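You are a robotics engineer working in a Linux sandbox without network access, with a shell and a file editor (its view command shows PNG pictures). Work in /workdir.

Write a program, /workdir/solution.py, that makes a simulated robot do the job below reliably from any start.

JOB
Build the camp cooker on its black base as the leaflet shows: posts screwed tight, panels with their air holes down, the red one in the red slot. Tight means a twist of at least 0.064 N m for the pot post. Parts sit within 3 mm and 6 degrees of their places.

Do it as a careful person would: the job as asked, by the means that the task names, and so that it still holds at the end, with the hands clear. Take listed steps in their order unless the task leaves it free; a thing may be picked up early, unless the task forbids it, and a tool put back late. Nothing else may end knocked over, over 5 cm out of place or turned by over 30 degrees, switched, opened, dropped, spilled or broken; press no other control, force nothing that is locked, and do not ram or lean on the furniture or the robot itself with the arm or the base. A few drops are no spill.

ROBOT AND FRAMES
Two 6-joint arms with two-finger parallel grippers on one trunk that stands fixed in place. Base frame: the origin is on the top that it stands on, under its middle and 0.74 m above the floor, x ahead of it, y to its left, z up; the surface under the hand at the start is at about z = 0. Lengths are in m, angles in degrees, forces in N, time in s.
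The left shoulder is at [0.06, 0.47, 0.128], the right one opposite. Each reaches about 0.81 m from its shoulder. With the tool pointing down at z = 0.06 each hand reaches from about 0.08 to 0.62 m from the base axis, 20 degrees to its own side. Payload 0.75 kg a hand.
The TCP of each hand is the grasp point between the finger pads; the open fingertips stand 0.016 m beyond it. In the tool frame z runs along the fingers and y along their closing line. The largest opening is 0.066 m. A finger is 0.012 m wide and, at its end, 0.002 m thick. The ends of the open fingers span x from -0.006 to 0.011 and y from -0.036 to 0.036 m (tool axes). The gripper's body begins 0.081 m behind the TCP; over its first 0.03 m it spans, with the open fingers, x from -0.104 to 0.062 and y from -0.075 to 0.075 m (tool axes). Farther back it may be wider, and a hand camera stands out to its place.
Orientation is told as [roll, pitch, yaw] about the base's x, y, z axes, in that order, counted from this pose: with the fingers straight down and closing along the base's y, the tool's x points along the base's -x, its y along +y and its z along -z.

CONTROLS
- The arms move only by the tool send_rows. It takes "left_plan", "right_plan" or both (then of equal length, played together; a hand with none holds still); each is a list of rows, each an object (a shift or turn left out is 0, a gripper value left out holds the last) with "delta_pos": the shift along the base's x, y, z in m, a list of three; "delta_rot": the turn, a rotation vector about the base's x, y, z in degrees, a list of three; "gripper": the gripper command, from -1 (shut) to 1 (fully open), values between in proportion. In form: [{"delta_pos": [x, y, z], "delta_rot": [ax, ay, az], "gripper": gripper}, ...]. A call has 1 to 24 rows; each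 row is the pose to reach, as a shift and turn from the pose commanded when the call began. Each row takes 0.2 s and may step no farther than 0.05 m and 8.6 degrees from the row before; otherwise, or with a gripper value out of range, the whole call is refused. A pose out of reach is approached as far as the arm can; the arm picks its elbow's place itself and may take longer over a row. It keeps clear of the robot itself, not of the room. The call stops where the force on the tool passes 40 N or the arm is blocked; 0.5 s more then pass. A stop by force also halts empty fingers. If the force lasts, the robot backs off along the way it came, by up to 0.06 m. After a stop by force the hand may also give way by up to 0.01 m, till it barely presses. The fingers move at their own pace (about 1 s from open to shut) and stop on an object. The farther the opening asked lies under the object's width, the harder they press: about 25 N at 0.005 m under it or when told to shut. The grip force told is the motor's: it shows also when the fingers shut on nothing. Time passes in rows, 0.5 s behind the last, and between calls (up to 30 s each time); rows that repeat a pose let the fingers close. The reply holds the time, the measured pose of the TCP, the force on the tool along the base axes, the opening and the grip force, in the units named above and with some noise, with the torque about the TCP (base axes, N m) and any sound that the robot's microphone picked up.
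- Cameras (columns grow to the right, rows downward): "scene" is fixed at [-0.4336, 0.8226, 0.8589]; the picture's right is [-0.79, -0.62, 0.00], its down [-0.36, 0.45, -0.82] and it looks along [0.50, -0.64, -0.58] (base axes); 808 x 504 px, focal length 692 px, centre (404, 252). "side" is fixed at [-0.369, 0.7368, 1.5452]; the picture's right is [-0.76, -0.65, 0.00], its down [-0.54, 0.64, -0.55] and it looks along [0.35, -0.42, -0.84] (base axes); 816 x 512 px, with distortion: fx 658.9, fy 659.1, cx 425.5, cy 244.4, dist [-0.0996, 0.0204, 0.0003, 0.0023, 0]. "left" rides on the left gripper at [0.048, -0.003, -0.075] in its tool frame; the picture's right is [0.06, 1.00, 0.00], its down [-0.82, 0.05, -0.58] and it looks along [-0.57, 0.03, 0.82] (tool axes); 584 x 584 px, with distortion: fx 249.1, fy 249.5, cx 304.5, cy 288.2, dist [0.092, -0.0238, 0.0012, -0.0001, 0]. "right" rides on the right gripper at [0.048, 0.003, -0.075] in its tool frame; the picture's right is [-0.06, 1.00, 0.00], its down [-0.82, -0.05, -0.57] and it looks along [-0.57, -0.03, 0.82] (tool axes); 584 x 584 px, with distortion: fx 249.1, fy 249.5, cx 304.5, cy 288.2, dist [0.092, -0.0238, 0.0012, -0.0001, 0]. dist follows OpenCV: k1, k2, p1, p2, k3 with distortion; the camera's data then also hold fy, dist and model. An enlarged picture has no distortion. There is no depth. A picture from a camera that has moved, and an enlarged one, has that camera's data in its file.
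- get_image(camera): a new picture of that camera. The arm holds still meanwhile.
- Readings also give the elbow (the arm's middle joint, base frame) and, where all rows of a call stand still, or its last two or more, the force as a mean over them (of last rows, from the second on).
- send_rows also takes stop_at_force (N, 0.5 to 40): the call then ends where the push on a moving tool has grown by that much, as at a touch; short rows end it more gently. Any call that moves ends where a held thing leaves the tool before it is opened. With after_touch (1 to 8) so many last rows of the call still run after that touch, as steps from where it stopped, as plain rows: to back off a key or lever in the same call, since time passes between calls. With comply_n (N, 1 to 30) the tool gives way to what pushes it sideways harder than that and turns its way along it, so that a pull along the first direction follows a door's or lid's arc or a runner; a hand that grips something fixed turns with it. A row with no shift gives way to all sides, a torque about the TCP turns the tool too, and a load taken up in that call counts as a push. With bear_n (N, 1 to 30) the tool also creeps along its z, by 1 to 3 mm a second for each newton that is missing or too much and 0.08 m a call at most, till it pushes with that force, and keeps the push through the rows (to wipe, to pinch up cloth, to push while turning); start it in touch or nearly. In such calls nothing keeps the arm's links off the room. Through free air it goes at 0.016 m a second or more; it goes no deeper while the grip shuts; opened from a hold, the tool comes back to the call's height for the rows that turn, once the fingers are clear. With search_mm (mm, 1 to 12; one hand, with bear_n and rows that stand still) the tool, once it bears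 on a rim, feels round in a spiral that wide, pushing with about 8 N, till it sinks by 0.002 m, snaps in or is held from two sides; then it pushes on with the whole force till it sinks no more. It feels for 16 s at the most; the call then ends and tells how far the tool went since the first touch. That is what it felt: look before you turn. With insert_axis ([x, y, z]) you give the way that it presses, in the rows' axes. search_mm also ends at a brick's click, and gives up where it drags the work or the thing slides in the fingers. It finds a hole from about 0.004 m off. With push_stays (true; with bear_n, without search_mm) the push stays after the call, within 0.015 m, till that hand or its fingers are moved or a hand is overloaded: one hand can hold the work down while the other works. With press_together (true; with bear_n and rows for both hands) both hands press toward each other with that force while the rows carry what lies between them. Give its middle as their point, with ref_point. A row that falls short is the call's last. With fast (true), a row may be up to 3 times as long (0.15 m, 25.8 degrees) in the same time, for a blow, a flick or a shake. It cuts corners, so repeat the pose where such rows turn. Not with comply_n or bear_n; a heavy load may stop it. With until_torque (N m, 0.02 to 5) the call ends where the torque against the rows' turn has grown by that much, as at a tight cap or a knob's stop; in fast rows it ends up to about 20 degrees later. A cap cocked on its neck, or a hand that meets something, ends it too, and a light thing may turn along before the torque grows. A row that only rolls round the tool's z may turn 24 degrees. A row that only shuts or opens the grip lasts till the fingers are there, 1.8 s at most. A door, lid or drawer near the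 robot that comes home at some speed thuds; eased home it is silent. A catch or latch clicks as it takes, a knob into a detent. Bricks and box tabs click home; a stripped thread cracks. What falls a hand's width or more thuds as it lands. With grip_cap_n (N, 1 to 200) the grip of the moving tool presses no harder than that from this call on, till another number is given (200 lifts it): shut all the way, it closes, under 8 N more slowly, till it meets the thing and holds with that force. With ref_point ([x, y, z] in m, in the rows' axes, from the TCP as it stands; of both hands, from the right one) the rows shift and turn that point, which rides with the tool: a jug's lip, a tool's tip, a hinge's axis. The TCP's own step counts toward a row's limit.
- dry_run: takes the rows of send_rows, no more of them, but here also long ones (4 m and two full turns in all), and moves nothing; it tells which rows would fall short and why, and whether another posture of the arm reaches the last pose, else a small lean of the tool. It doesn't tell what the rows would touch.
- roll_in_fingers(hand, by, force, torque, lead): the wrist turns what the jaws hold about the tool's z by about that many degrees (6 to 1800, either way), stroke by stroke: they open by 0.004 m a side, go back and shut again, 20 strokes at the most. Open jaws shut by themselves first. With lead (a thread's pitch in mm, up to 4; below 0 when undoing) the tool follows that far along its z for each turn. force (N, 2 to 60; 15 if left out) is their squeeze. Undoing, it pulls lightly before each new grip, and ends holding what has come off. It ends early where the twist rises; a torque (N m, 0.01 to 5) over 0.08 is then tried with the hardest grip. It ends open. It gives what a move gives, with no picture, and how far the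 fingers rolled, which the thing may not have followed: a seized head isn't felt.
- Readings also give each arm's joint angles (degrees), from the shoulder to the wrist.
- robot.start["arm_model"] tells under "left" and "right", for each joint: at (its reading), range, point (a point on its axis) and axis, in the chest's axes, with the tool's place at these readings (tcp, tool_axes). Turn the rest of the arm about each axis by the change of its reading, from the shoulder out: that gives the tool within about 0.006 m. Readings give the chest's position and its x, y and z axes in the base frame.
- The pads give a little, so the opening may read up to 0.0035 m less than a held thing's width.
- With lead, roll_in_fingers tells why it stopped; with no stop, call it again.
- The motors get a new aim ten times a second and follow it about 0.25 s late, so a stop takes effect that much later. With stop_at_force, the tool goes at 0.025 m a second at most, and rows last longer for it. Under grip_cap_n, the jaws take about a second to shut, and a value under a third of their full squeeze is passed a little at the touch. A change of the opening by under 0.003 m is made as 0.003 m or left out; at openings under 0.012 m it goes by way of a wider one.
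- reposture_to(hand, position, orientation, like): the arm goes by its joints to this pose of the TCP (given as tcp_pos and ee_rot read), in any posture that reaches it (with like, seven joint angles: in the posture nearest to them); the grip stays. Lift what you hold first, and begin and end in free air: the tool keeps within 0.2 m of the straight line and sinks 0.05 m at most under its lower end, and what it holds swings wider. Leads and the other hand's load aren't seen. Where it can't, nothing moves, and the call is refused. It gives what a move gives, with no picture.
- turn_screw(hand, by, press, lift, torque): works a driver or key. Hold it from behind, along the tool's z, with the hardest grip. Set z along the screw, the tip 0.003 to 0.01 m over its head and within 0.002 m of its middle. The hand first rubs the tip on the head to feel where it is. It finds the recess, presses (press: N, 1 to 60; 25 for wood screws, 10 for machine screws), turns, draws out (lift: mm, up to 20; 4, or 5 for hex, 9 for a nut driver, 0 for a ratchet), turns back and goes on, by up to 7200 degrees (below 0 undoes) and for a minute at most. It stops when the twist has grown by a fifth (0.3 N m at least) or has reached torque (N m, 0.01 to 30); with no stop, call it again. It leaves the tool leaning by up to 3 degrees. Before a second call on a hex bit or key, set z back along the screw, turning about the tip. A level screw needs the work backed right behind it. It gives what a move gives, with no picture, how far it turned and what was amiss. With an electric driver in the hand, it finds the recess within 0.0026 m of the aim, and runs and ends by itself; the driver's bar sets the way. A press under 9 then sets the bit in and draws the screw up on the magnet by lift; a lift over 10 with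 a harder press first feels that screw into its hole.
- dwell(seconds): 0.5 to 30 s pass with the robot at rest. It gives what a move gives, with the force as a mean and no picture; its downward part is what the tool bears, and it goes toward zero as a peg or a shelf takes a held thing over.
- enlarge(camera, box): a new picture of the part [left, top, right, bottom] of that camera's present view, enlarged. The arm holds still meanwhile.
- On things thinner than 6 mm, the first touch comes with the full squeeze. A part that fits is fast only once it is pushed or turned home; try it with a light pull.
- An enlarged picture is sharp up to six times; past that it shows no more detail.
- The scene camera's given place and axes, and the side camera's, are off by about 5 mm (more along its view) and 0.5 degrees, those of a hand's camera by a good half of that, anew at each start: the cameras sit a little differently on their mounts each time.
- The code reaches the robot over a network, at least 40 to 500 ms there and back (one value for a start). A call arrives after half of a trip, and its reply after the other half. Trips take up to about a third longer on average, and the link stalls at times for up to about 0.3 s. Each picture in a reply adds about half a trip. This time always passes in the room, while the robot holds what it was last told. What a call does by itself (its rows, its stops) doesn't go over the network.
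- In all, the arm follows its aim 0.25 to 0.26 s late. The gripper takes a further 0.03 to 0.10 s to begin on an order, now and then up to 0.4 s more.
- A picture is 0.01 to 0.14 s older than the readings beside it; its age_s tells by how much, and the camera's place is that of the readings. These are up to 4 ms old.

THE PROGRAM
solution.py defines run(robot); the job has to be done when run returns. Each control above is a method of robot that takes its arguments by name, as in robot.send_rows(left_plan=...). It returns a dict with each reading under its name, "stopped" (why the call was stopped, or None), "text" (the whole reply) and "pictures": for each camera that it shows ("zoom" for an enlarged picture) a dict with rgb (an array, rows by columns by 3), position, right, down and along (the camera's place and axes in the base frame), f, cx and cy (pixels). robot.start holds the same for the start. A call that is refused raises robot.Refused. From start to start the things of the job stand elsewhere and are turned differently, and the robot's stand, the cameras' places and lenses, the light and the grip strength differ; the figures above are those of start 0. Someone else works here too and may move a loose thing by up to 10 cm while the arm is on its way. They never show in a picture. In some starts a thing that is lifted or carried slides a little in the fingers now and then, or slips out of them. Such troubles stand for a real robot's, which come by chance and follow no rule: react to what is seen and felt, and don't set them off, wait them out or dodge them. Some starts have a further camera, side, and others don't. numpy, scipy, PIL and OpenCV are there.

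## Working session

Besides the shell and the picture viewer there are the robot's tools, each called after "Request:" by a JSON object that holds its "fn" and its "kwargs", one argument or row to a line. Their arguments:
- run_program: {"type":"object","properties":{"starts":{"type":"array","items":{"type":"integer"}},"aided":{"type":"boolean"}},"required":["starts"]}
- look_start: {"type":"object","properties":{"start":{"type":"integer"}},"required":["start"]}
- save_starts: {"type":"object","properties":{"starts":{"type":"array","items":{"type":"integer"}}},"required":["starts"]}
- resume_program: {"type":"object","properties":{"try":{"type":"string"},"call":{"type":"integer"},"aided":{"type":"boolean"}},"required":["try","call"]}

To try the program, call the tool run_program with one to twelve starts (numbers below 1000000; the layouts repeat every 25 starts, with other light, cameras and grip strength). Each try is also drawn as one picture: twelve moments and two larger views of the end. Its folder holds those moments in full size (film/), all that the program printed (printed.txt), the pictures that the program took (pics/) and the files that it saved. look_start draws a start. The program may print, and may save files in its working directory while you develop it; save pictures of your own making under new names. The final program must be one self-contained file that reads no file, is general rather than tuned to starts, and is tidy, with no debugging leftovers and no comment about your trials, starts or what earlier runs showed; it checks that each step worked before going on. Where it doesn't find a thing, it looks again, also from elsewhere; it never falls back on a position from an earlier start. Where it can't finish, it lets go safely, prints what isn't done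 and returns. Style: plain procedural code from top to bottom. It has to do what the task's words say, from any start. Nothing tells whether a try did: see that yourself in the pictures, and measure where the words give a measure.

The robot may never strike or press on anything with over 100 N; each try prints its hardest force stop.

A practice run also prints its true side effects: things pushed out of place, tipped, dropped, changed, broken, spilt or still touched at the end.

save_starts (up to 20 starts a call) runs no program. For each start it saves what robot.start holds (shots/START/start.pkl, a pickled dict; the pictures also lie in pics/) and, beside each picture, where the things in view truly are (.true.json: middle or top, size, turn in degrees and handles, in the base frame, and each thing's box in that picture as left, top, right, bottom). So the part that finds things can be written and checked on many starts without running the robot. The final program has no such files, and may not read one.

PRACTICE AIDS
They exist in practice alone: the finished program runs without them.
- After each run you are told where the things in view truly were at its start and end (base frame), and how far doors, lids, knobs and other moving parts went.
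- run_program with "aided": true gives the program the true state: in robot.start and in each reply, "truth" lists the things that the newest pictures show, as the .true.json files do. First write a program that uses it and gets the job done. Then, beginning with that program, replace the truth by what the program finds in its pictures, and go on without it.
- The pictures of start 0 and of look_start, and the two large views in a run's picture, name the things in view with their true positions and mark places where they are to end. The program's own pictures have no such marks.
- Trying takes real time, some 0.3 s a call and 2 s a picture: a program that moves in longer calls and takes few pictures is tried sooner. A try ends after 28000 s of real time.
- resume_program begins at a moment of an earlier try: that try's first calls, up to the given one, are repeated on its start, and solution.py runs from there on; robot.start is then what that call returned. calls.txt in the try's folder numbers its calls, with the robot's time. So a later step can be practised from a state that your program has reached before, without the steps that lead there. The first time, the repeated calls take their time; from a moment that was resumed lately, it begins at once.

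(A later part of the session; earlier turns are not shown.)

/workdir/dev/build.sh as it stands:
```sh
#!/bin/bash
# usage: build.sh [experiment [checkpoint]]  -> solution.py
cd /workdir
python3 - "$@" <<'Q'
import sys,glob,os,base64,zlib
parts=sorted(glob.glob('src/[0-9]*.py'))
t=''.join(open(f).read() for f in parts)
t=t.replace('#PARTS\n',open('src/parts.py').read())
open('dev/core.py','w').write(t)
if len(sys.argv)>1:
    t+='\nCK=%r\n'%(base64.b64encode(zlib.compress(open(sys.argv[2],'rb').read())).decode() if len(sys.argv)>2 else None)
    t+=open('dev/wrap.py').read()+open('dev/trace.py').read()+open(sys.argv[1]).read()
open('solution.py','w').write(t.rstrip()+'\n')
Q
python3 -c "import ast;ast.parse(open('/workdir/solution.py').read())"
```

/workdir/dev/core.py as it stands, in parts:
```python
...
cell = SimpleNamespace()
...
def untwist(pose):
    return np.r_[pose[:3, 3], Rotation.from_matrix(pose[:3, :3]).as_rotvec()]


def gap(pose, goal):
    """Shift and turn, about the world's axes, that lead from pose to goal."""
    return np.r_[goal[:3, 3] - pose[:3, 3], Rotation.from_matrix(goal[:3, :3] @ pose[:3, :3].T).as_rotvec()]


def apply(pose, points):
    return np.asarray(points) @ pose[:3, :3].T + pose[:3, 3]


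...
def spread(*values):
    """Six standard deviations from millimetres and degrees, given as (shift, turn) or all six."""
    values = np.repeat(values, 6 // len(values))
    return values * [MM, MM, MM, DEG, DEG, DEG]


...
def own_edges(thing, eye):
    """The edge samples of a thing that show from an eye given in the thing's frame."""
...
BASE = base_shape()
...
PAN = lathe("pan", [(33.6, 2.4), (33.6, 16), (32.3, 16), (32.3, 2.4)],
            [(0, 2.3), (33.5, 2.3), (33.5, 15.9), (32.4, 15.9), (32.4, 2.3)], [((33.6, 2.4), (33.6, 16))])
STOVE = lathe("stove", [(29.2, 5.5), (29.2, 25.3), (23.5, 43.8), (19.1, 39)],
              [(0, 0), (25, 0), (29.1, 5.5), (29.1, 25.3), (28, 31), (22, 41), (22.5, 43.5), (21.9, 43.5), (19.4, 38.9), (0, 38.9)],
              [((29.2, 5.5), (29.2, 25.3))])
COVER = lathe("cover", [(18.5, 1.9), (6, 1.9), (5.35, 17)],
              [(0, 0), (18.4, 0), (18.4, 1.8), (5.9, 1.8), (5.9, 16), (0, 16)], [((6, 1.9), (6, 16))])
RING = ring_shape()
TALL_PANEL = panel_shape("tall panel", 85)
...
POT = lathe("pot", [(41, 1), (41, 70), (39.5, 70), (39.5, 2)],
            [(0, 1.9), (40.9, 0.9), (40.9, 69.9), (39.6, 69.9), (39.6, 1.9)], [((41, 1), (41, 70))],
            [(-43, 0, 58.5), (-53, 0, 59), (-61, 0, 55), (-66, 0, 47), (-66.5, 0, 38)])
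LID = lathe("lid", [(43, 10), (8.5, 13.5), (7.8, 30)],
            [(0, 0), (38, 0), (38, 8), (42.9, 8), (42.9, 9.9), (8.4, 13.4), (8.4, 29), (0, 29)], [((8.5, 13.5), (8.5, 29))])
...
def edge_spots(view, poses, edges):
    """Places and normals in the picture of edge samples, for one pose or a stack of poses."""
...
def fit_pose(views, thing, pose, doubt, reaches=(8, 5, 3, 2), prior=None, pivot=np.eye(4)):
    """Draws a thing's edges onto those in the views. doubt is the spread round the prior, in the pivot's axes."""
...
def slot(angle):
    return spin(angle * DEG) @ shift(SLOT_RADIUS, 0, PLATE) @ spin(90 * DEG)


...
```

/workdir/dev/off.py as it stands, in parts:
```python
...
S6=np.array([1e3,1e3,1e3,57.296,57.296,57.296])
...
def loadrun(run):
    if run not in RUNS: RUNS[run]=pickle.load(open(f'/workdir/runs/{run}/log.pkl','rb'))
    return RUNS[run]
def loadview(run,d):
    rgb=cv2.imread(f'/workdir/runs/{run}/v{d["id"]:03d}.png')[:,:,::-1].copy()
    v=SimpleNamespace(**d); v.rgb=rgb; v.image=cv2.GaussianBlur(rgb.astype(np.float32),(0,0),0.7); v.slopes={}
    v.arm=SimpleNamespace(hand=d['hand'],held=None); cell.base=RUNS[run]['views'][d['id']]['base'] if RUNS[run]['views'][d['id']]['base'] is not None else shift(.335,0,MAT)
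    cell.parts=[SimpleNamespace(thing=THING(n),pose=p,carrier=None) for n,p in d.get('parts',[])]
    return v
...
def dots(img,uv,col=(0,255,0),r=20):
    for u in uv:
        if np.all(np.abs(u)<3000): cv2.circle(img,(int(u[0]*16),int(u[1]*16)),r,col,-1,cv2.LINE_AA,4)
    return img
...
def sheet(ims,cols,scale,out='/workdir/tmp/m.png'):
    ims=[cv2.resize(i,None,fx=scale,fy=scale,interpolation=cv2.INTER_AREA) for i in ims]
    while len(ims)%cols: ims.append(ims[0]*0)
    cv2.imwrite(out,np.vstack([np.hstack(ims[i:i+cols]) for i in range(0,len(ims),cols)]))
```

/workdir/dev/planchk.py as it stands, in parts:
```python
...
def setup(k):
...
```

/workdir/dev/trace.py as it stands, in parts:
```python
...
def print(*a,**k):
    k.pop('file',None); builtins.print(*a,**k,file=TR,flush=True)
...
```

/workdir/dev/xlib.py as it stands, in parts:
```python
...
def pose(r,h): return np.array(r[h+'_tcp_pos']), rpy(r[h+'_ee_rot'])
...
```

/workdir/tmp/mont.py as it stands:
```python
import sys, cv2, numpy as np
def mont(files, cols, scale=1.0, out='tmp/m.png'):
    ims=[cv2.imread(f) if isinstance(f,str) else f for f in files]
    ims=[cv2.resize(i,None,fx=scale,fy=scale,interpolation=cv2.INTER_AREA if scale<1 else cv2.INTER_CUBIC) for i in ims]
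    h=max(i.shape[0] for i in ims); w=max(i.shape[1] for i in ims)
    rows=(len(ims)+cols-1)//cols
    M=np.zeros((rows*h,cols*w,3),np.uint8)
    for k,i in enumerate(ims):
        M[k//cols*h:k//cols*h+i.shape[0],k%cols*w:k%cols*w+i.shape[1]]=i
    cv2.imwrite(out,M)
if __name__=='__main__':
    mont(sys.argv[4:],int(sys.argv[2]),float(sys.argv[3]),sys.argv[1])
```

```bash
cd /workdir && awk '/take tall panel c387/{f=1} f' runs/031_start101/trace.txt | head -60 | cut -c1-170; echo; awk '/take tall panel c270/{f=1} f' runs/031_start102/trace.txt | head | cut -c1-200; cat dev/fits.py dev/off.py
```

```text
 take tall panel c387 t717 left cost 2.6 at [401.0 251.0 9.0] grip [0.0 0.0 77.0] lean 30
   grip   c388 t720 22 -> 21.8 0.1N
      fit205 c391 v[150] tall panel share 0.99 n 77 at [400.38 246.03   9.31] tilt 6.3 d [-0.62 -4.94  0.31 -6.31 -0.19  0.21]
   creep  c392 t733 off [1.3 -0.8 0.4 -0.0 -0.2 0.3] z 96.5 F [0.3 -0.2 0.6]
   settle c393 t734 off [0.6 0.3 1.4 0.4 -0.1 0.0] z 97.4 F [1.8 -1.6 0.6]
   grip   c394 t736 0 -> 1.3 26.1N
   creep  c395 t739 off [-3.2 2.6 -3.0 0.0 0.3 -0.2] z 123.1 F [0.0 -0.5 -2.7]
      fit206 c396 v[151] tall panel share 0.88 n 78 at [397.08 257.21  34.29] tilt 0.6 d [ 1.12  0.86 -0.25  0.5  -0.56  0.54]
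 put c396 t739 [78.0 0.0 10.0]
      fit207 c399 v[152] base share 0.94 n 300 at [342.08 -44.96   8.82] tilt 0.0 d [ 0.02 -0.07 -0.52 -0.03  0.02  0.01]
      fit208 c400 v[153] tall panel share 0.93 n 83 at [419.17 -44.13  57.07] tilt 1.0 d [-0.02 -0.04 -0.54  0.11 -0.06  0.1 ]
   creep  c401 t752 off [-1.6 -1.7 -2.8 0.3 0.3 -0.3] z 121.8 F [0.8 -1.5 1.0]
   settle c403 t755 off [-2.4 1.3 -2.7 0.5 0.3 -0.1] z 121.8 F [2.8 -2.6 -0.6]
   creep  c404 t757 off [0.3 -0.9 6.7 -0.5 -0.5 -0.3] z 119.3 F [0.3 -1.6 0.7]
   off_seat beside 1.3 above 11.7 tilt 0.7
      fit209 c405 v[154] tall panel share 0.32 n 24 at [421.44 -43.73  30.33] tilt 0.7 d [ 0.33  1.25 -0.22  0.8  -0.14 -0.22]
      fit210 c405 v[154] tall panel share 0.93 n 75 at [421.74 -44.17  30.22] tilt 0.5 d [ 0.63  0.81 -0.33 -0.03  0.34  0.07]
   off_seat beside 1.6 above 11.4 tilt 0.5
   creep  c406 t760 off [0.1 0.7 -2.9 0.0 -0.2 -0.1] z 124.6 F [-1.6 3.1 -0.8]
      fit211 c407 v[155] base share 0.86 n 267 at [341.88 -44.64   9.05] tilt 0.0 d [ 0.25  0.09 -0.11  0.01  0.    0.16]
      fit212 c408 v[156] tall panel share 0.87 n 77 at [422.02 -42.02  35.94] tilt 0.4 d [ 0.33 -0.11  0.19  0.01 -0.23 -0.12]
   creep  c409 t763 off [-0.1 0.1 0.7 -0.1 -0.2 -0.3] z 125.5 F [-2.1 3.3 -1.3]
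   settle c409 t763 off [0.2 -0.0 0.7 -0.1 -0.2 -0.3] z 125.5 F [-2.1 3.3 -1.3]
   creep  c410 t765 off [1.0 -1.4 8.0 -0.4 -0.4 0.2] z 120.8 F [0.0 -0.8 1.1]
   off_seat beside 2.1 above 13.0 tilt 0.6
      fit213 c411 v[157] tall panel share 0.32 n 22 at [421.12 -44.13  31.31] tilt 0.3 d [-0.3   0.98 -0.71  0.4   0.09  0.01]
      fit214 c411 v[157] tall panel share 0.89 n 79 at [422.18 -39.45  33.22] tilt 1.1 d [0.77 5.65 1.2  1.49 0.11 0.06]
   off_seat beside 3.6 above 14.2 tilt 1.1
   creep  c412 t768 off [-1.7 -0.8 1.7 0.1 -0.1 0.1] z 127.6 F [3.4 -3.5 -1.0]
      fit215 c413 v[158] base share 0.89 n 274 at [341.8  -44.71   8.94] tilt 0.0 d [-0.29 -0.55 -0.7   0.01 -0.01  0.03]
      fit216 c414 v[159] tall panel share 0.89 n 79 at [419.5  -44.43  40.55] tilt 0.6 d [ 0.1  -1.49 -0.43 -0.56 -0.02  0.03]
   creep  c415 t771 off [-1.7 -0.9 4.3 -0.5 -0.0 -0.0] z 127.8 F [-4.6 4.0 -0.2]
   settle c417 t774 off [-2.6 2.6 -3.0 0.8 0.5 -0.3] z 120.5 F [-3.6 4.4 -0.4]
   creep  c418 t776 off [1.8 -2.3 8.6 -0.7 -0.6 0.4] z 120.1 F [2.7 -3.0 4.2]
   off_seat beside 4.1 above 13.6 tilt 0.9
      fit217 c419 v[160] tall panel share 0.48 n 33 at [422.49 -46.14  32.04] tilt 1.1 d [ 0.03  1.05 -0.53  0.77 -0.48 -0.1 ]
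      fit218 c419 v[160] tall panel share 0.98 n 79 at [423.33 -47.41  31.56] tilt 0.5 d [ 0.88 -0.22 -1.01  0.31  0.35  0.04]
   off_seat beside 5.2 above 12.6 tilt 0.5
   creep  c420 t778 off [-0.7 -1.0 -4.5 0.3 0.3 0.1] z 123.1 F [-0.1 -0.7 -1.7]
      fit219 c421 v[161] base share 0.87 n 266 at [341.98 -44.89   8.97] tilt 0.0 d [-0.02 -0.2  -0.39 -0.04  0.    0.27]
      fit220 c422 v[162] tall panel share 0.88 n 78 at [420.67 -43.99  35.47] tilt 0.2 d [ 0.54 -0.07  0.44 -0.02 -0.29 -0.15]
   creep  c423 t781 off [1.5 1.1 0.8 -0.0 -0.3 0.1] z 125.3 F [3.5 -2.4 -1.2]
   settle c424 t783 off [1.1 -0.2 1.1 -0.2 -0.2 0.1] z 125.6 F [-2.1 2.4 -0.1]
   creep  c425 t785 off [-0.8 -2.9 5.2 -0.5 -0.0 -0.2] z 117.7 F [-1.5 3.1 2.2]
   off_seat beside 2.4 above 10.2 tilt 0.5
      fit221 c426 v[163] tall panel share 0.36 n 26 at [419.52 -44.94  28.87] tilt 0.4 d [-0.27  1.18 -0.29  0.78  0.19 -0.07]
      fit222 c426 v[163] tall panel share 0.94 n 76 at [420.55 -45.26  28.71] tilt 0.5 d [ 0.77  0.86 -0.44 -0.01  0.23  0.03]
   off_seat beside 1.7 above 9.7 tilt 0.5
   creep  c427 t788 off [-1.6 -1.9 -1.6 -0.2 0.4 -0.2] z 125.9 F [-0.5 0.6 -2.2]
      fit223 c428 v[164] base share 0.88 n 269 at [342.09 -44.94   8.94] tilt 0.1 d [-0.1  -0.02 -0.28 -0.05  0.01 -0.45]
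      fit224 c429 v[165] tall panel share 0.88 n 78 at [420.06 -44.44  37.73] tilt 0.3 d [ 0.35 -0.27  0.41 -0.05 -0.23 -0.04]
   creep  c430 t791 off [1.1 -0.3 0.9 -0.1 -0.1 0.1] z 125.4 F [4.6 -4.1 -1.1]
   settle c431 t792 off [0.2 0.3 0.8 0.0 0.0 0.0] z 125.4 F [2.7 -2.1 0.3]
   creep  c432 t794 off [0.6 -1.1 5.3 -0.3 -0.3 -0.1] z 117.8 F [0.7 -0.6 0.5]
   off_seat beside 1.5 above 10.3 tilt 0.4
      fit225 c433 v[166] tall panel share 0.48 n 39 at [419.97 -43.7   28.86] tilt 0.5 d [ 0.11  1.45 -0.41  0.82  0.43  0.58]
      fit226 c433 v[166] tall panel share 0.93 n 75 at [420.64 -44.22  28.65] tilt 0.4 d [ 0.77  0.92 -0.62 -0.01  0.15  0.02]
   off_seat beside 0.7 above 9.7 tilt 0.4
   creep  c434 t797 off [-1.0 0.3 -2.3 0.1 0.1 -0.2] z 125.2 F [0.3 1.1 -1.9]
      fit227 c435 v[167] base share 0.88 n 278 at [342.02 -44.89   8.89] tilt 0.0 d [ 0.02 -0.21 -0.45 -0.03 -0.01  0.26]

 take tall panel c270 t408 left cost 0.8 at [398.2 247.2 9.0] grip [0.0 0.0 77.0] lean 0
   grip   c271 t410 22 -> 21.8 0.0N
      fit158 c273 v[108] tall panel share 0.37 n 31 at [393.67 252.18   8.94] tilt 5.0 d [-4.49  5.01 -0.06  5.04 -0.06  4.09]
real 633 cpu 50
from off import *
# usage: fits.py run cols scale fitnumbers...
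run=sys.argv[1]; d=loadrun(run); ims=[]
for n in sys.argv[4:]:
    if n[0]=='v': ims.append(cv2.imread(f'/workdir/runs/{run}/v{int(n[1:]):03d}.png')); continue
    f=[f for f in d['fits'] if f['n']==int(n)][0]; v=loadview(run,f['views'][0]); img=overlay(v,THING(f['thing']),f['pose'])
    cv2.putText(img,f"{n} {f['thing']} {f['share']:.2f}",(5,20),0,0.7,(255,255,0),2); ims.append(img)
sheet([cv2.resize(i,(584,584)) for i in ims],int(sys.argv[2]),float(sys.argv[3]))
import pickle,sys,numpy as np,cv2
sys.path.insert(0,'/workdir/dev'); sys.path.insert(0,'/workdir/tmp')
import core
from core import *
from mont import mont
np.set_printoptions(precision=2,suppress=True,linewidth=220)
S6=np.array([1e3,1e3,1e3,57.296,57.296,57.296])
cell.parts=[]
RUNS={}
def loadrun(run):
    if run not in RUNS: RUNS[run]=pickle.load(open(f'/workdir/runs/{run}/log.pkl','rb'))
    return RUNS[run]
def loadview(run,d):
    rgb=cv2.imread(f'/workdir/runs/{run}/v{d["id"]:03d}.png')[:,:,::-1].copy()
    v=SimpleNamespace(**d); v.rgb=rgb; v.image=cv2.GaussianBlur(rgb.astype(np.float32),(0,0),0.7); v.slopes={}
    v.arm=SimpleNamespace(hand=d['hand'],held=None); cell.base=RUNS[run]['views'][d['id']]['base'] if RUNS[run]['views'][d['id']]['base'] is not None else shift(.335,0,MAT)
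    cell.parts=[SimpleNamespace(thing=THING(n),pose=p,carrier=None) for n,p in d.get('parts',[])]
    return v
def THING(n): return [t for t in vars(core).values() if isinstance(t,SimpleNamespace) and getattr(t,'name',0)==n][0]
def dots(img,uv,col=(0,255,0),r=20):
    for u in uv:
        if np.all(np.abs(u)<3000): cv2.circle(img,(int(u[0]*16),int(u[1]*16)),r,col,-1,cv2.LINE_AA,4)
    return img
def overlay(v,thing,pose,img=None,col=(0,255,0)):
    img=v.rgb[:,:,::-1].copy() if img is None else img; E=showing(v,thing,pose)
    return dots(img,edge_spots(v,pose,E)[0],col) if len(E) else img
def sheet(ims,cols,scale,out='/workdir/tmp/m.png'):
    ims=[cv2.resize(i,None,fx=scale,fy=scale,interpolation=cv2.INTER_AREA) for i in ims]
    while len(ims)%cols: ims.append(ims[0]*0)
    cv2.imwrite(out,np.vstack([np.hstack(ims[i:i+cols]) for i in range(0,len(ims),cols)]))
```

```bash
cd /workdir && python3 dev/fits.py 031_start101 3 0.9 208 210 v154 214 222 226 && cp tmp/m.png tmp/m1.png && python3 dev/fits.py 031_start102 2 1 158 v108
```

```text
(no output)
```

View /workdir/tmp/m1.png

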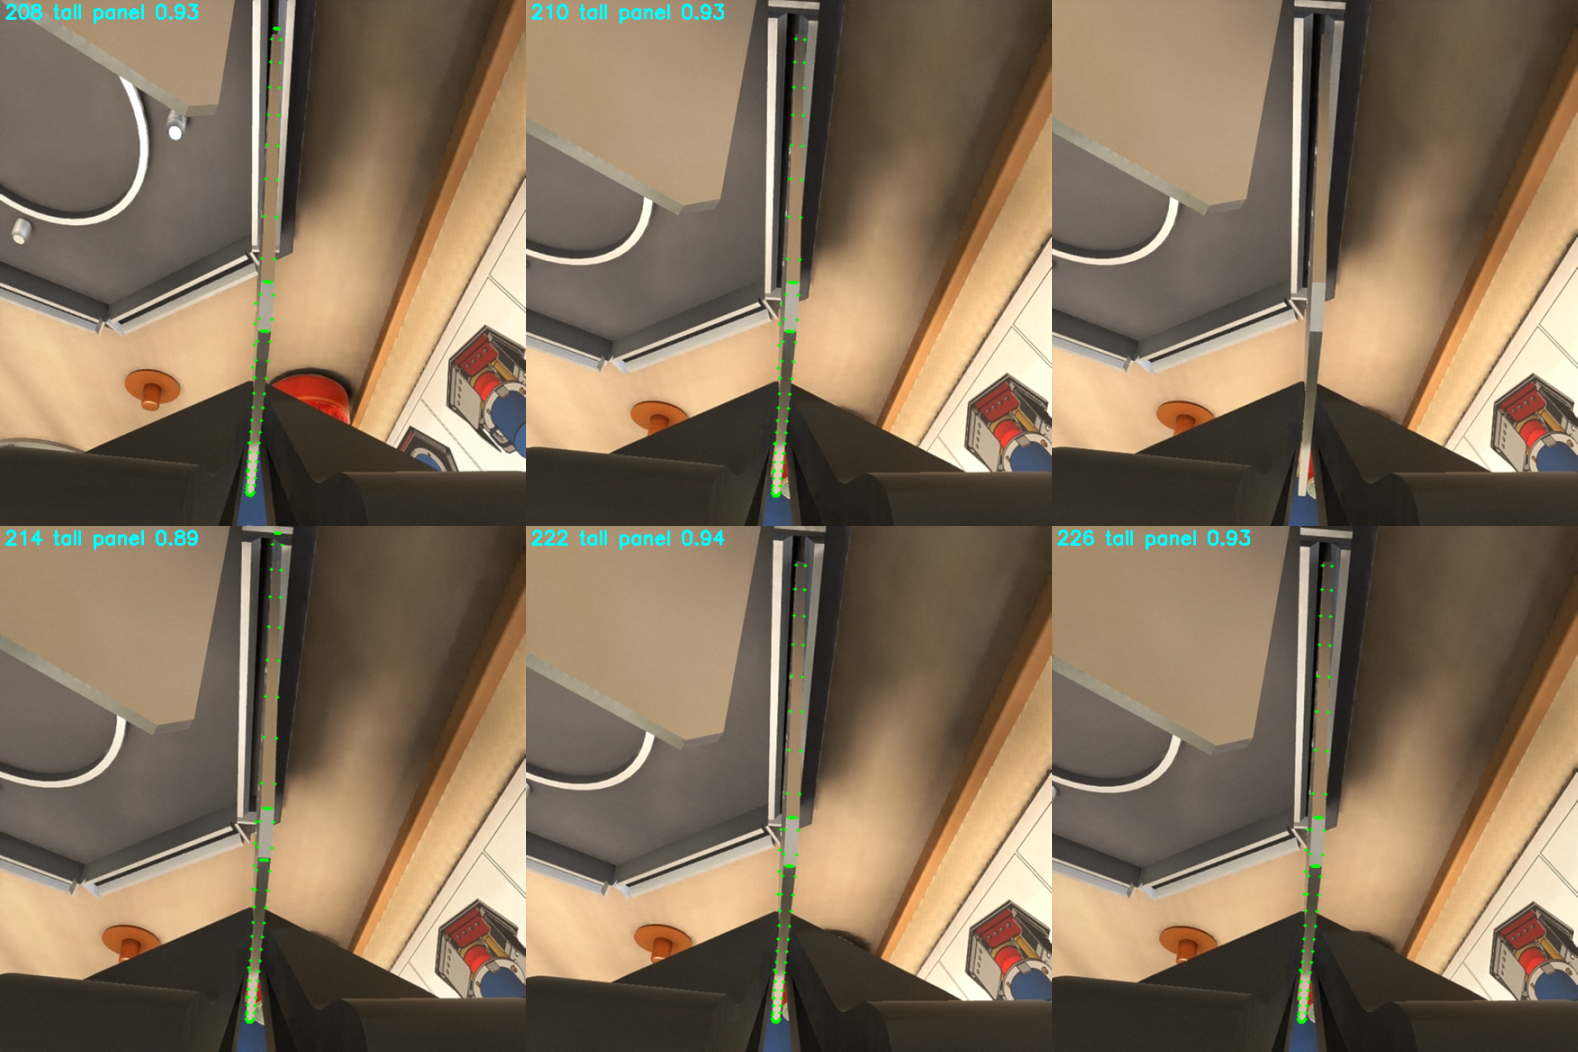

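View /workdir/tmp/m.png

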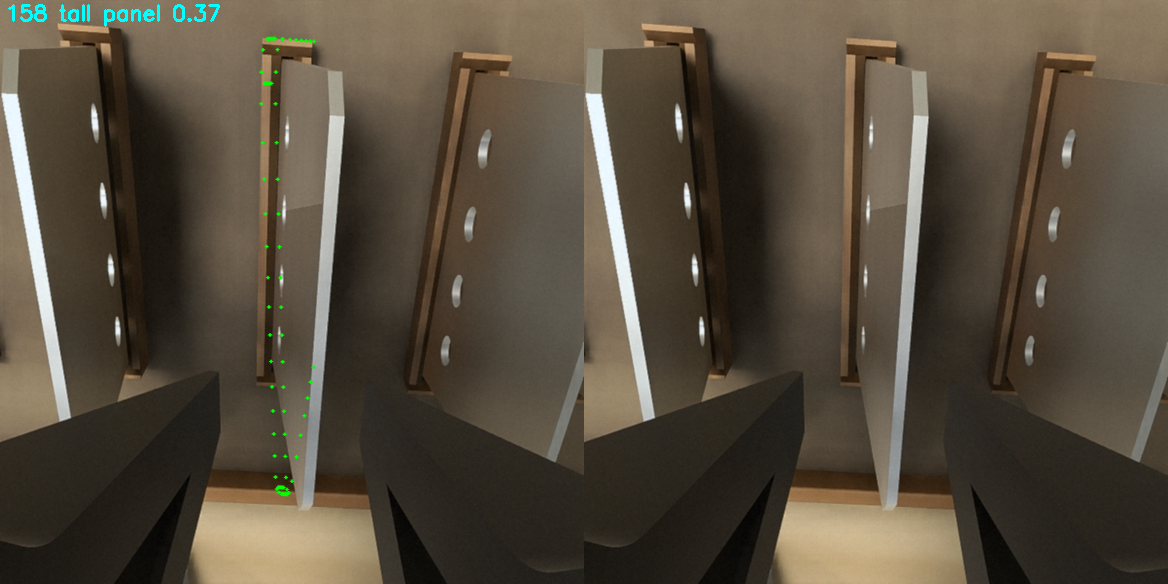

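```bash
cd /workdir && cat > tmp/p5.py <<'Q'
import sys; sys.path.insert(0,'/workdir/dev')
from off import *
run='031_start101'; d=loadrun(run); ims=[]
for n in (224,226,208,210):
    f=[f for f in d['fits'] if f['n']==n][0]; v=loadview(run,f['views'][0])
    b=fit_pose([v],BASE,cell.base,spread(2,2,1,.3,.3,1),(8,5,3,2))
    print(n,b.share,b.count,gap(cell.base,b.pose)*S6,'panel rel',untwist(inv(b.pose@slot(0))@f['pose'])*S6, 'cam',apply(inv(b.pose@slot(0)),v.camera[:3,3])*1e3)
    k=4; img=cv2.resize(v.rgb[:,:,::-1],None,fx=k,fy=k,interpolation=cv2.INTER_CUBIC)
    for th,p,c in ((BASE,cell.base,(0,0,255)),(TALL_PANEL,f['pose'],(0,255,0))):
        E=own_edges(th,apply(inv(p),v.camera[:3,3])); dots(img,(edge_spots(v,p,E)[0]+.5)*k-.5,c,30)
    ims.append(img[0:380*k,245*k:345*k])
sheet(ims,4,0.8)
Q
python3 tmp/p5.py
```

```text
224 0.8768472906403941 178 [-0.04 -0.06  0.04  0.    0.02  0.02] panel rel [ -0.98   0.01  18.78   0.38  -0.25 179.65] cam [ 87.79   1.11 152.16]
226 0.873015873015873 165 [-0.12  0.34 -0.02 -0.03  0.04  0.02] panel rel [ -1.18  -0.65   9.78   0.49   0.22 179.93] cam [ 87.75   1.58 143.06]
208 0.9539170506912442 207 [-0.07  0.04  0.07  0.    0.03 -0.  ] panel rel [ -0.69   0.87  38.23   0.67   1.41 177.85] cam [ 87.49   1.77 173.41]
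210 0.8743169398907104 160 [-0.05  0.32  0.12 -0.03  0.01  0.03] panel rel [ -1.12  -1.7   11.28   0.77   0.27 179.78] cam [ 87.15   0.49 146.39]
```

View /workdir/tmp/m.png

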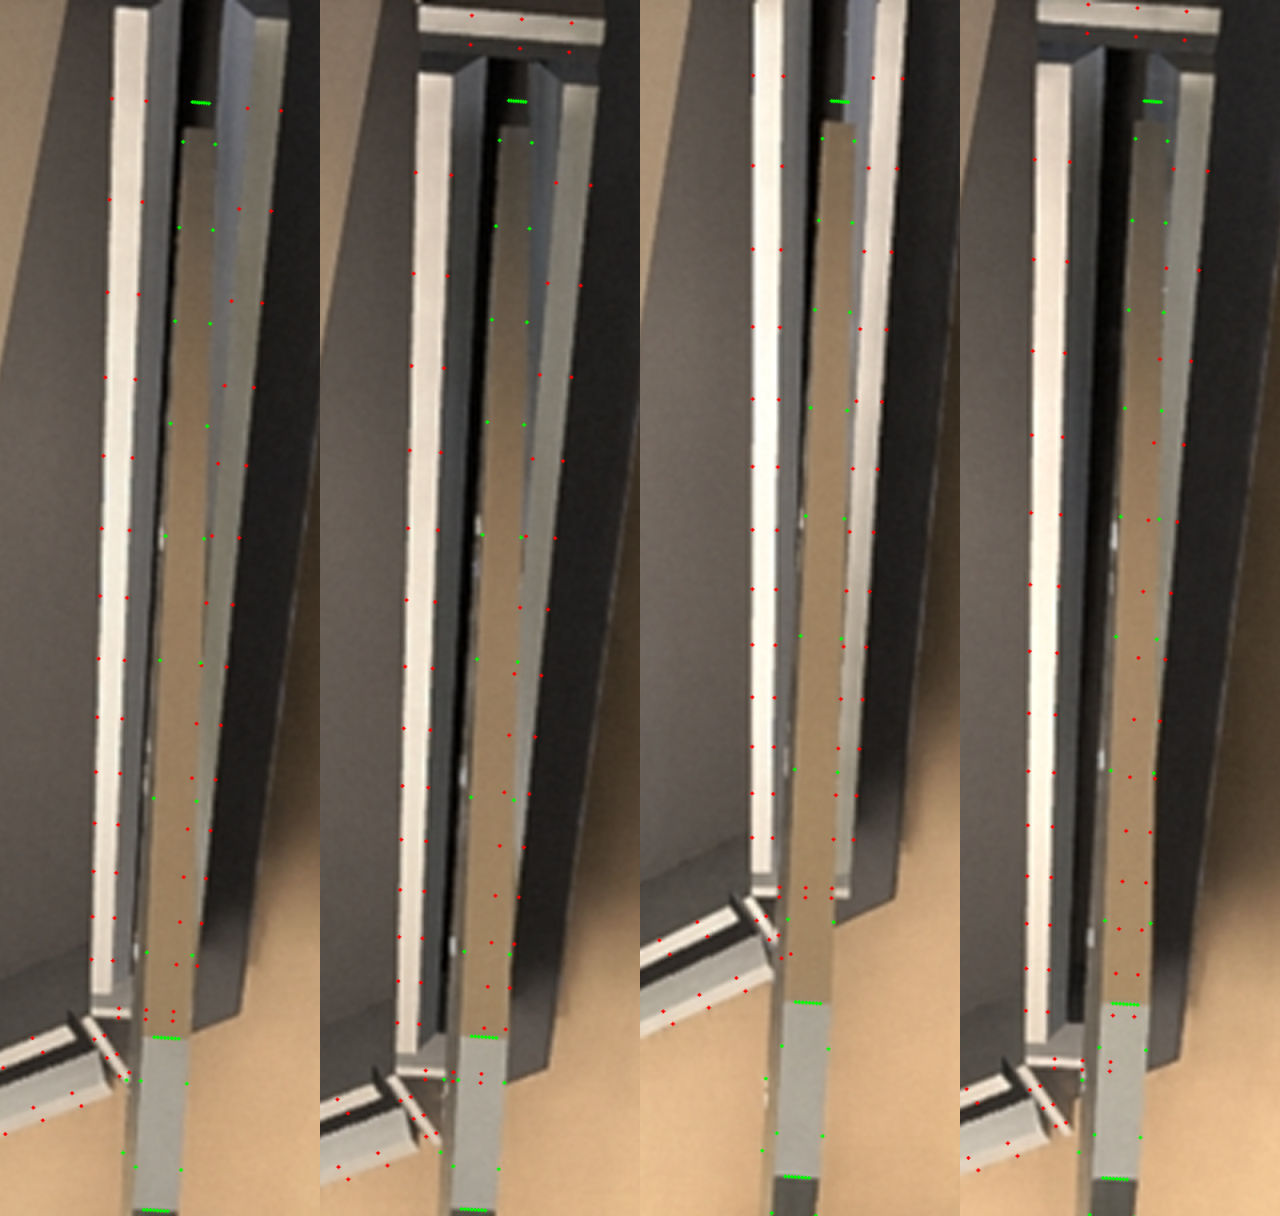

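```bash
cd /workdir && cat dev/planchk.py tmp/sub.py; cat tmp/p4.py; ls shots | tr '\n' ' '
```

```text
from off import *
import json,time
NAMES={'pot post':POST,'priming pan':PAN,'red can stove':STOVE,'copper filler cover':COVER,'pot ring':RING,'tall windscreen panel':TALL_PANEL,'low windscreen panel':RED_PANEL,'blue brew pot':POT,'blue brew lid':LID}
def setup(k):
    st=pickle.load(open(f'/workdir/shots/{k}/start.pkl','rb')); cell.left,cell.right=cell.arms=[new_arm(st,h) for h in('left','right')]
    T={}
    for f in ('scene','side','left','right'):
        try: J=json.load(open(f'/workdir/shots/{k}/pics/000_{f}.true.json'))
        except FileNotFoundError: continue
        for t in J['things']: T[(t['name'],tuple(t['centre']))]=t
    cell.parts=[]
    for t in T.values():
        c=t['centre']
        if t['name']=='cooker base': cell.base=shift(c[0],c[1],MAT)
        else:
            th=NAMES[t['name']]; P=shift(c[0],c[1],c[2]-t['size'][2]/2)@spin((t['yaw']+(90 if th is RING else 180 if th is POT else 0))*DEG)
            if th is POT: P=P@shift(0.0145)
            cell.parts.append(SimpleNamespace(thing=th,pose=P,carrier=None))
slot=lambda a: spin(a*DEG)@shift(SLOT_RADIUS,0,PLATE)@spin(90*DEG)
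SEATS=[(POST,spin(a*DEG)@shift(STUD_RADIUS,0,PLATE)) for a in(-120,0,120)]+[(PAN,shift(z=PLATE)),(STOVE,shift(z=PLATE+.0024)),(COVER,shift(z=PLATE+.0414)),(RING,shift(z=PLATE+.0695))]+[(TALL_PANEL,slot(a)) for a in(-60,-120,0,60,120)]+[(RED_PANEL,slot(180)),(POT,shift(z=PLATE+.0733)@spin(90*DEG)),(LID,shift(z=PLATE+.135))]
def describe(arm,T,th,w,part):
    q=posture(arm,T); return f'head {bearing(-T[:3,0])/DEG:5.0f} tilt {180-tilt_of(T)/DEG:3.0f} elb {q[2]/DEG:3.0f} roll {q[5]/DEG:4.0f} room {np.sort(clearances(apply(T,hand_points(w)),obstacles(part)))[:3]*1e3}'
if __name__=='__main__':
  for k in sys.argv[1:]:
    setup(k); print('start',k,cell.base[:2,3],len(cell.parts))
    for th,seat in SEATS:
        c=[p for p in cell.parts if p.thing is th and p.carrier is None]
        if not c: continue
        part=min(c,key=lambda p:p.pose[1,3]); t=time.time(); pl=plan_move(part,seat,cell.arms)
        if pl is None: print(th.name,'NONE')
        else: print(f'{th.name:10s} {pl.arm.hand:5s} cost {pl.cost:5.1f} pick',describe(pl.arm,pl.start@pl.grip,th,th.clear,part),'| put',describe(pl.arm,cell.base@pl.seat@pl.grip,th,min(th.width+.008,WIDEST),part),f'{time.time()-t:.1f}s')
        part.pose,part.carrier=seat,'base'
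def sub(f,a,b):
    f='/workdir/'+f; t=open(f).read(); assert t.count(a)==1,(f,a,t.count(a)); open(f,'w').write(t.replace(a,b))
def between(f,a,b,new):
    f='/workdir/'+f; t=open(f).read(); i=t.index(a); j=t.index(b,i) if b else len(t); open(f,'w').write(t[:i]+new+t[j:])
import sys; sys.path.insert(0,'/workdir/dev')
from off import *
# replay in-hand tracking of a panel
def track(run,first,last,show):
    d=loadrun(run); ims=[]; seen=set(); hold=None
    for f in d['fits']:
        if not first<=f['n']<=last or f['thing']!='tall panel' or f['views'][0]['id'] in seen: continue
        v=loadview(run,f['views'][0]); seen.add(v.id); thing=TALL_PANEL
        if hold is None: hold=inv(v.tool)@f['prior']
        pose=v.tool@hold; pivot=inv(hold)@shift(*PAD); out=[]
        play=spread(1,0.3,1,0.3,2,0.5)
        fit=fit_pose([v],thing,pose,play,(5,4,3,2),pivot=pivot); out.append(fit.share)
        if fit.share<0.8:
            span=spread(4,0.5,6,0.5,12,1)
            g=search_pose([v],thing,pose,span,1.5,6000,pivot=pivot)
            f2=fit_pose([v],thing,g,span,(4,3,2),prior=pose,pivot=pivot); out.append(f2.share)
            if f2.share>fit.share+0.1: fit=f2
        dd=untwist(inv(pose@pivot)@fit.pose@pivot)*S6
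        print(f['n'],v.id,np.array(out),fit.count,'d',dd,'foot',fit.pose[:3,3]*1e3,'tilt %.1f'%(tilt_of(fit.pose)/DEG))
        if fit.share>.5: hold=inv(v.tool)@fit.pose
        if len(ims)<show: ims.append(overlay(v,thing,fit.pose)[:,170:400])
    return ims
ims=track('028_start102',174,178,2); print(); ims+=track('028_start102',184,209,6); print(); ims+=track('028_start101',183,191,0); print();ims+=track('028_start101',197,212,4)
sheet(ims,6,1)
0 1 10 11 12 13 14 15 16 17 18 19 2 20 21 22 23 24 3 4 5 6 7 8 9 
```

```bash
cd /workdir && dev/build.sh && cd dev && python3 planchk.py 1 4 2>&1 | cut -c1-200; python3 - <<'Q'
import sys; sys.path.insert(0,'/workdir/dev')
from planchk import *
for k in range(25):
    setup(k); print(k,cell.base[:2,3]*1e3,len(cell.parts),[ (p.thing.name,(p.pose[:2,3]*1e3).round().astype(int).tolist()) for p in cell.parts if p.thing in (PAN,RING,LID,POT,COVER,STOVE)], [a.shoulder.round(3).tolist() for a in cell.arms][0]) if 0 else None
    print(k,cell.base[:2,3]*1e3,' '.join(f"{p.thing.name}{(p.pose[:2,3]*1e3).round().astype(int).tolist()}" for p in cell.parts if p.thing.name in ('pan','ring','lid','pot','cover','stove')))
Q
```

```text
start 1 [ 0.34 -0.06] 15
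post       right cost   1.1 pick head    75 tilt  16 elb  54 roll   -6 room [35.61 38.42 46.8 ] | put head    60 tilt  16 elb 102 roll   -5 room [36. 36. 36.] 0.2s
post       left  cost   1.8 pick head   -90 tilt  22 elb 122 roll  -54 room [16.84 22.27 28.31] | put head   -60 tilt  22 elb  57 roll   -2 room [35.63 36.18 37.1 ] 0.1s
post       left  cost   0.7 pick head   -45 tilt  10 elb 124 roll    9 room [51.37 59.36 60.94] | put head   -60 tilt  10 elb  67 roll    3 room [36.46 36.46 36.46] 0.1s
pan        right cost  14.7 pick head    77 tilt   0 elb  96 roll   -2 room [27.45 34.44 43.52] | put head    30 tilt   0 elb  80 roll   23 room [3.9  4.98 5.61] 0.6s
stove      right cost  12.8 pick head    36 tilt  18 elb  68 roll   -3 room [46.19 50.03 52.72] | put head    -0 tilt  18 elb  61 roll   49 room [1.73 9.25 9.25] 0.2s
cover      right cost  16.3 pick head    45 tilt   0 elb 111 roll   -3 room [28.   30.57 31.69] | put head    30 tilt   0 elb  72 roll   26 room [-0.6  11.06 11.28] 0.1s
ring       right cost   0.4 pick head    20 tilt   0 elb 144 roll   30 room [43.92 82.5  82.5 ] | put head    90 tilt   0 elb  77 roll  -28 room [23.76 26.03 26.57] 0.1s
tall panel NONE
tall panel left  cost   8.1 pick head    -0 tilt  30 elb  63 roll   32 room [12.08 49.29 56.64] | put head   150 tilt  30 elb  47 roll -129 room [ 9.52 12.11 12.43] 0.1s
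tall panel left  cost   5.9 pick head    -0 tilt  30 elb 118 roll   65 room [14.42 49.17 85.45] | put head   -90 tilt  30 elb  50 roll  -46 room [ 9.82 11.78 12.39] 0.1s
tall panel left  cost   4.2 pick head    -0 tilt  10 elb 110 roll   34 room [ 17.73  90.4  102.06] | put head   -30 tilt  10 elb  59 roll   28 room [ 6.68 10.74 31.03] 0.1s
tall panel left  cost   2.8 pick head    -0 tilt   0 elb 107 roll   23 room [ 90.78 110.45 150.8 ] | put head  -150 tilt   0 elb  63 roll  -87 room [10.74 11.2  12.24] 0.1s
red panel  left  cost  30.0 pick head    -0 tilt  35 elb 101 roll   88 room [ 5.03 20.11 29.16] | put head   -90 tilt  35 elb  97 roll  -49 room [-1.09  3.78 13.43] 0.2s
pot        right cost   0.2 pick head    60 tilt   0 elb 114 roll  -35 room [57.12 63.59 87.08] | put head    60 tilt   0 elb  60 roll    1 room [33.2 39.7 41.7] 0.4s
lid        left  cost   4.4 pick head   -29 tilt  25 elb 157 roll   15 room [206.27 215.06 219.19] | put head   -60 tilt  25 elb  56 roll    3 room [ 6.18 26.26 57.98] 0.1s
start 4 [ 0.34 -0.01] 15
post       left  cost   0.8 pick head   -75 tilt  10 elb 113 roll  -21 room [20.83 23.03 43.34] | put head   -60 tilt  10 elb  55 roll    4 room [36.46 36.46 42.92] 0.2s
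post       left  cost   0.9 pick head   -75 tilt  10 elb 123 roll  -28 room [20.83 23.03 46.61] | put head   -60 tilt  10 elb  55 roll   -5 room [36.46 36.46 37.13] 0.1s
post       left  cost   0.0 pick head   -45 tilt   0 elb 124 roll    1 room [37.9  46.52 46.62] | put head   -60 tilt   0 elb  70 roll   -0 room [37.11 37.11 37.4 ] 0.2s
pan        right cost  14.7 pick head    77 tilt   0 elb  91 roll    0 room [38.13 41.04 48.55] | put head    90 tilt   0 elb  66 roll  -27 room [3.9  4.98 5.61] 0.9s
stove      right cost  16.8 pick head    -0 tilt  18 elb  97 roll   54 room [21.5  35.62 40.06] | put head    60 tilt  18 elb  83 roll   -1 room [1.27 7.15 7.15] 0.2s
cover      right cost  16.4 pick head    49 tilt   0 elb 105 roll   -6 room [26.39 46.1  46.35] | put head    30 tilt   0 elb  54 roll   29 room [-0.6  11.06 11.28] 0.1s
ring       right cost   0.2 pick head    23 tilt   0 elb 148 roll    1 room [ 51.05  62.81 177.52] | put head    30 tilt   0 elb  60 roll   24 room [23.76 26.03 26.57] 0.1s
tall panel NONE
tall panel left  cost   4.2 pick head    -0 tilt  20 elb 112 roll   50 room [14.49 49.29 59.94] | put head   -30 tilt  20 elb  55 roll   44 room [10.74 11.64 12.31] 0.1s
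tall panel left  cost   4.2 pick head    -0 tilt  20 elb 118 roll   43 room [14.49 49.29 91.18] | put head   -90 tilt  20 elb  54 roll  -44 room [10.74 11.64 12.31] 0.1s
tall panel left  cost   3.0 pick head    -0 tilt   0 elb 107 roll   22 room [ 17.73 112.01 123.  ] | put head   -30 tilt   0 elb  62 roll   22 room [ 7.67 10.74 28.06] 0.1s
tall panel left  cost   2.7 pick head    -0 tilt   0 elb 110 roll   15 room [111.93 129.5  151.8 ] | put head  -150 tilt   0 elb  79 roll  -90 room [10.74 11.2  12.24] 0.1s
red panel  left  cost  30.0 pick head    -0 tilt  35 elb 111 roll   89 room [ 5.03 20.11 29.16] | put head   -90 tilt  35 elb 108 roll  -58 room [-1.09  3.78 13.43] 0.1s
pot        right cost   0.9 pick head   120 tilt   0 elb 113 roll  -93 room [102.33 109.04 127.  ] | put head   120 tilt   0 elb  57 roll  -58 room [33.2 39.7 41.7] 0.3s
lid        left  cost   3.2 pick head   -31 tilt  15 elb 154 roll   13 room [150.16 161.48 166.28] | put head   -60 tilt  15 elb  57 roll   -0 room [ 6.77 26.35 58.57] 0.1s
0 [335. -55.] pan[163, -89] stove[430, -220] cover[340, -220] ring[222, -367] pot[410, -344] lid[194, 307]
1 [335. -55.] pan[143, -43] stove[443, -225] cover[340, -220] ring[217, -352] pot[410, -346] lid[254, 338]
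2 [335. -55.] pan[164, -205] stove[416, -244] cover[346, -207] ring[241, -333] pot[410, -346] lid[175, 337]
3 [335. -55.] pan[272, -223] stove[430, -220] cover[345, -244] ring[236, -330] pot[410, -344] lid[228, 334]
4 [335.  -5.] pan[192, -39] stove[430, -170] cover[351, -196] ring[215, -344] pot[410, -294] lid[227, 338]
5 [335.  -5.] pan[173, -96] stove[430, -170] cover[361, -147] ring[160, -241] pot[410, -294] lid[251, 375]
6 [335. -55.] pan[178, -29] stove[409, -221] cover[340, -220] ring[229, -395] pot[410, -344] lid[249, 339]
7 [335. -55.] pan[173, -8] stove[430, -220] cover[347, -234] ring[260, -350] pot[410, -344] lid[181, 258]
8 [335. -55.] pan[218, -218] stove[413, -244] cover[340, -220] ring[260, -350] pot[410, -344] lid[198, 372]
9 [335. -55.] pan[159, -32] stove[430, -220] cover[340, -220] ring[201, -371] pot[410, -344] lid[240, 328]
10 [335. -55.] pan[172, -196] stove[430, -220] cover[340, -220] ring[224, -354] pot[410, -344] lid[255, 371]
11 [335. -55.] pan[178, -161] stove[430, -220] cover[340, -220] ring[199, -319] pot[410, -344] lid[246, 375]
12 [335. -55.] pan[176, -87] stove[430, -220] cover[353, -252] ring[209, -368] pot[410, -346] lid[258, 373]
13 [335.  -5.] pan[250, -170] stove[411, -197] cover[340, -170] ring[235, -310] pot[410, -296] lid[231, 441]
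14 [335. -55.] pan[183, -114] stove[400, -255] cover[340, -220] ring[204, -325] pot[410, -344] lid[221, 298]
15 [335. -55.] pan[150, -129] stove[430, -220] cover[340, -220] ring[223, -368] pot[410, -344] lid[158, 277]
16 [335. -55.] pan[175, -153] stove[418, -257] cover[340, -220] ring[214, -339] pot[410, -344] lid[157, 265]
17 [335. -55.] pan[171, -83] stove[430, -220] cover[340, -220] ring[193, -292] pot[410, -346] lid[235, 356]
18 [335.  -5.] pan[163, -127] stove[430, -170] cover[340, -170] ring[177, -334] pot[410, -294] lid[227, 377]
19 [335. -55.] pan[189, -143] stove[430, -220] cover[340, -220] ring[222, -399] pot[410, -344] lid[234, 390]
20 [335. -55.] pan[182, -201] stove[438, -252] cover[459, -116] ring[229, -367] pot[410, -344] lid[190, 294]
21 [335. -55.] pan[164, -96] stove[422, -249] cover[340, -220] ring[224, -337] pot[410, -344] lid[165, 263]
22 [335.  -5.] pan[173, -43] stove[430, -170] cover[340, -170] ring[207, -358] pot[410, -294] lid[229, 367]
23 [335. -55.] pan[177, 84] stove[421, -256] cover[340, -220] ring[238, -340] pot[410, -344] lid[219, 351]
24 [335. -55.] pan[170, -159] stove[430, -220] cover[346, -259] ring[203, -331] pot[410, -344] lid[210, 346]
```

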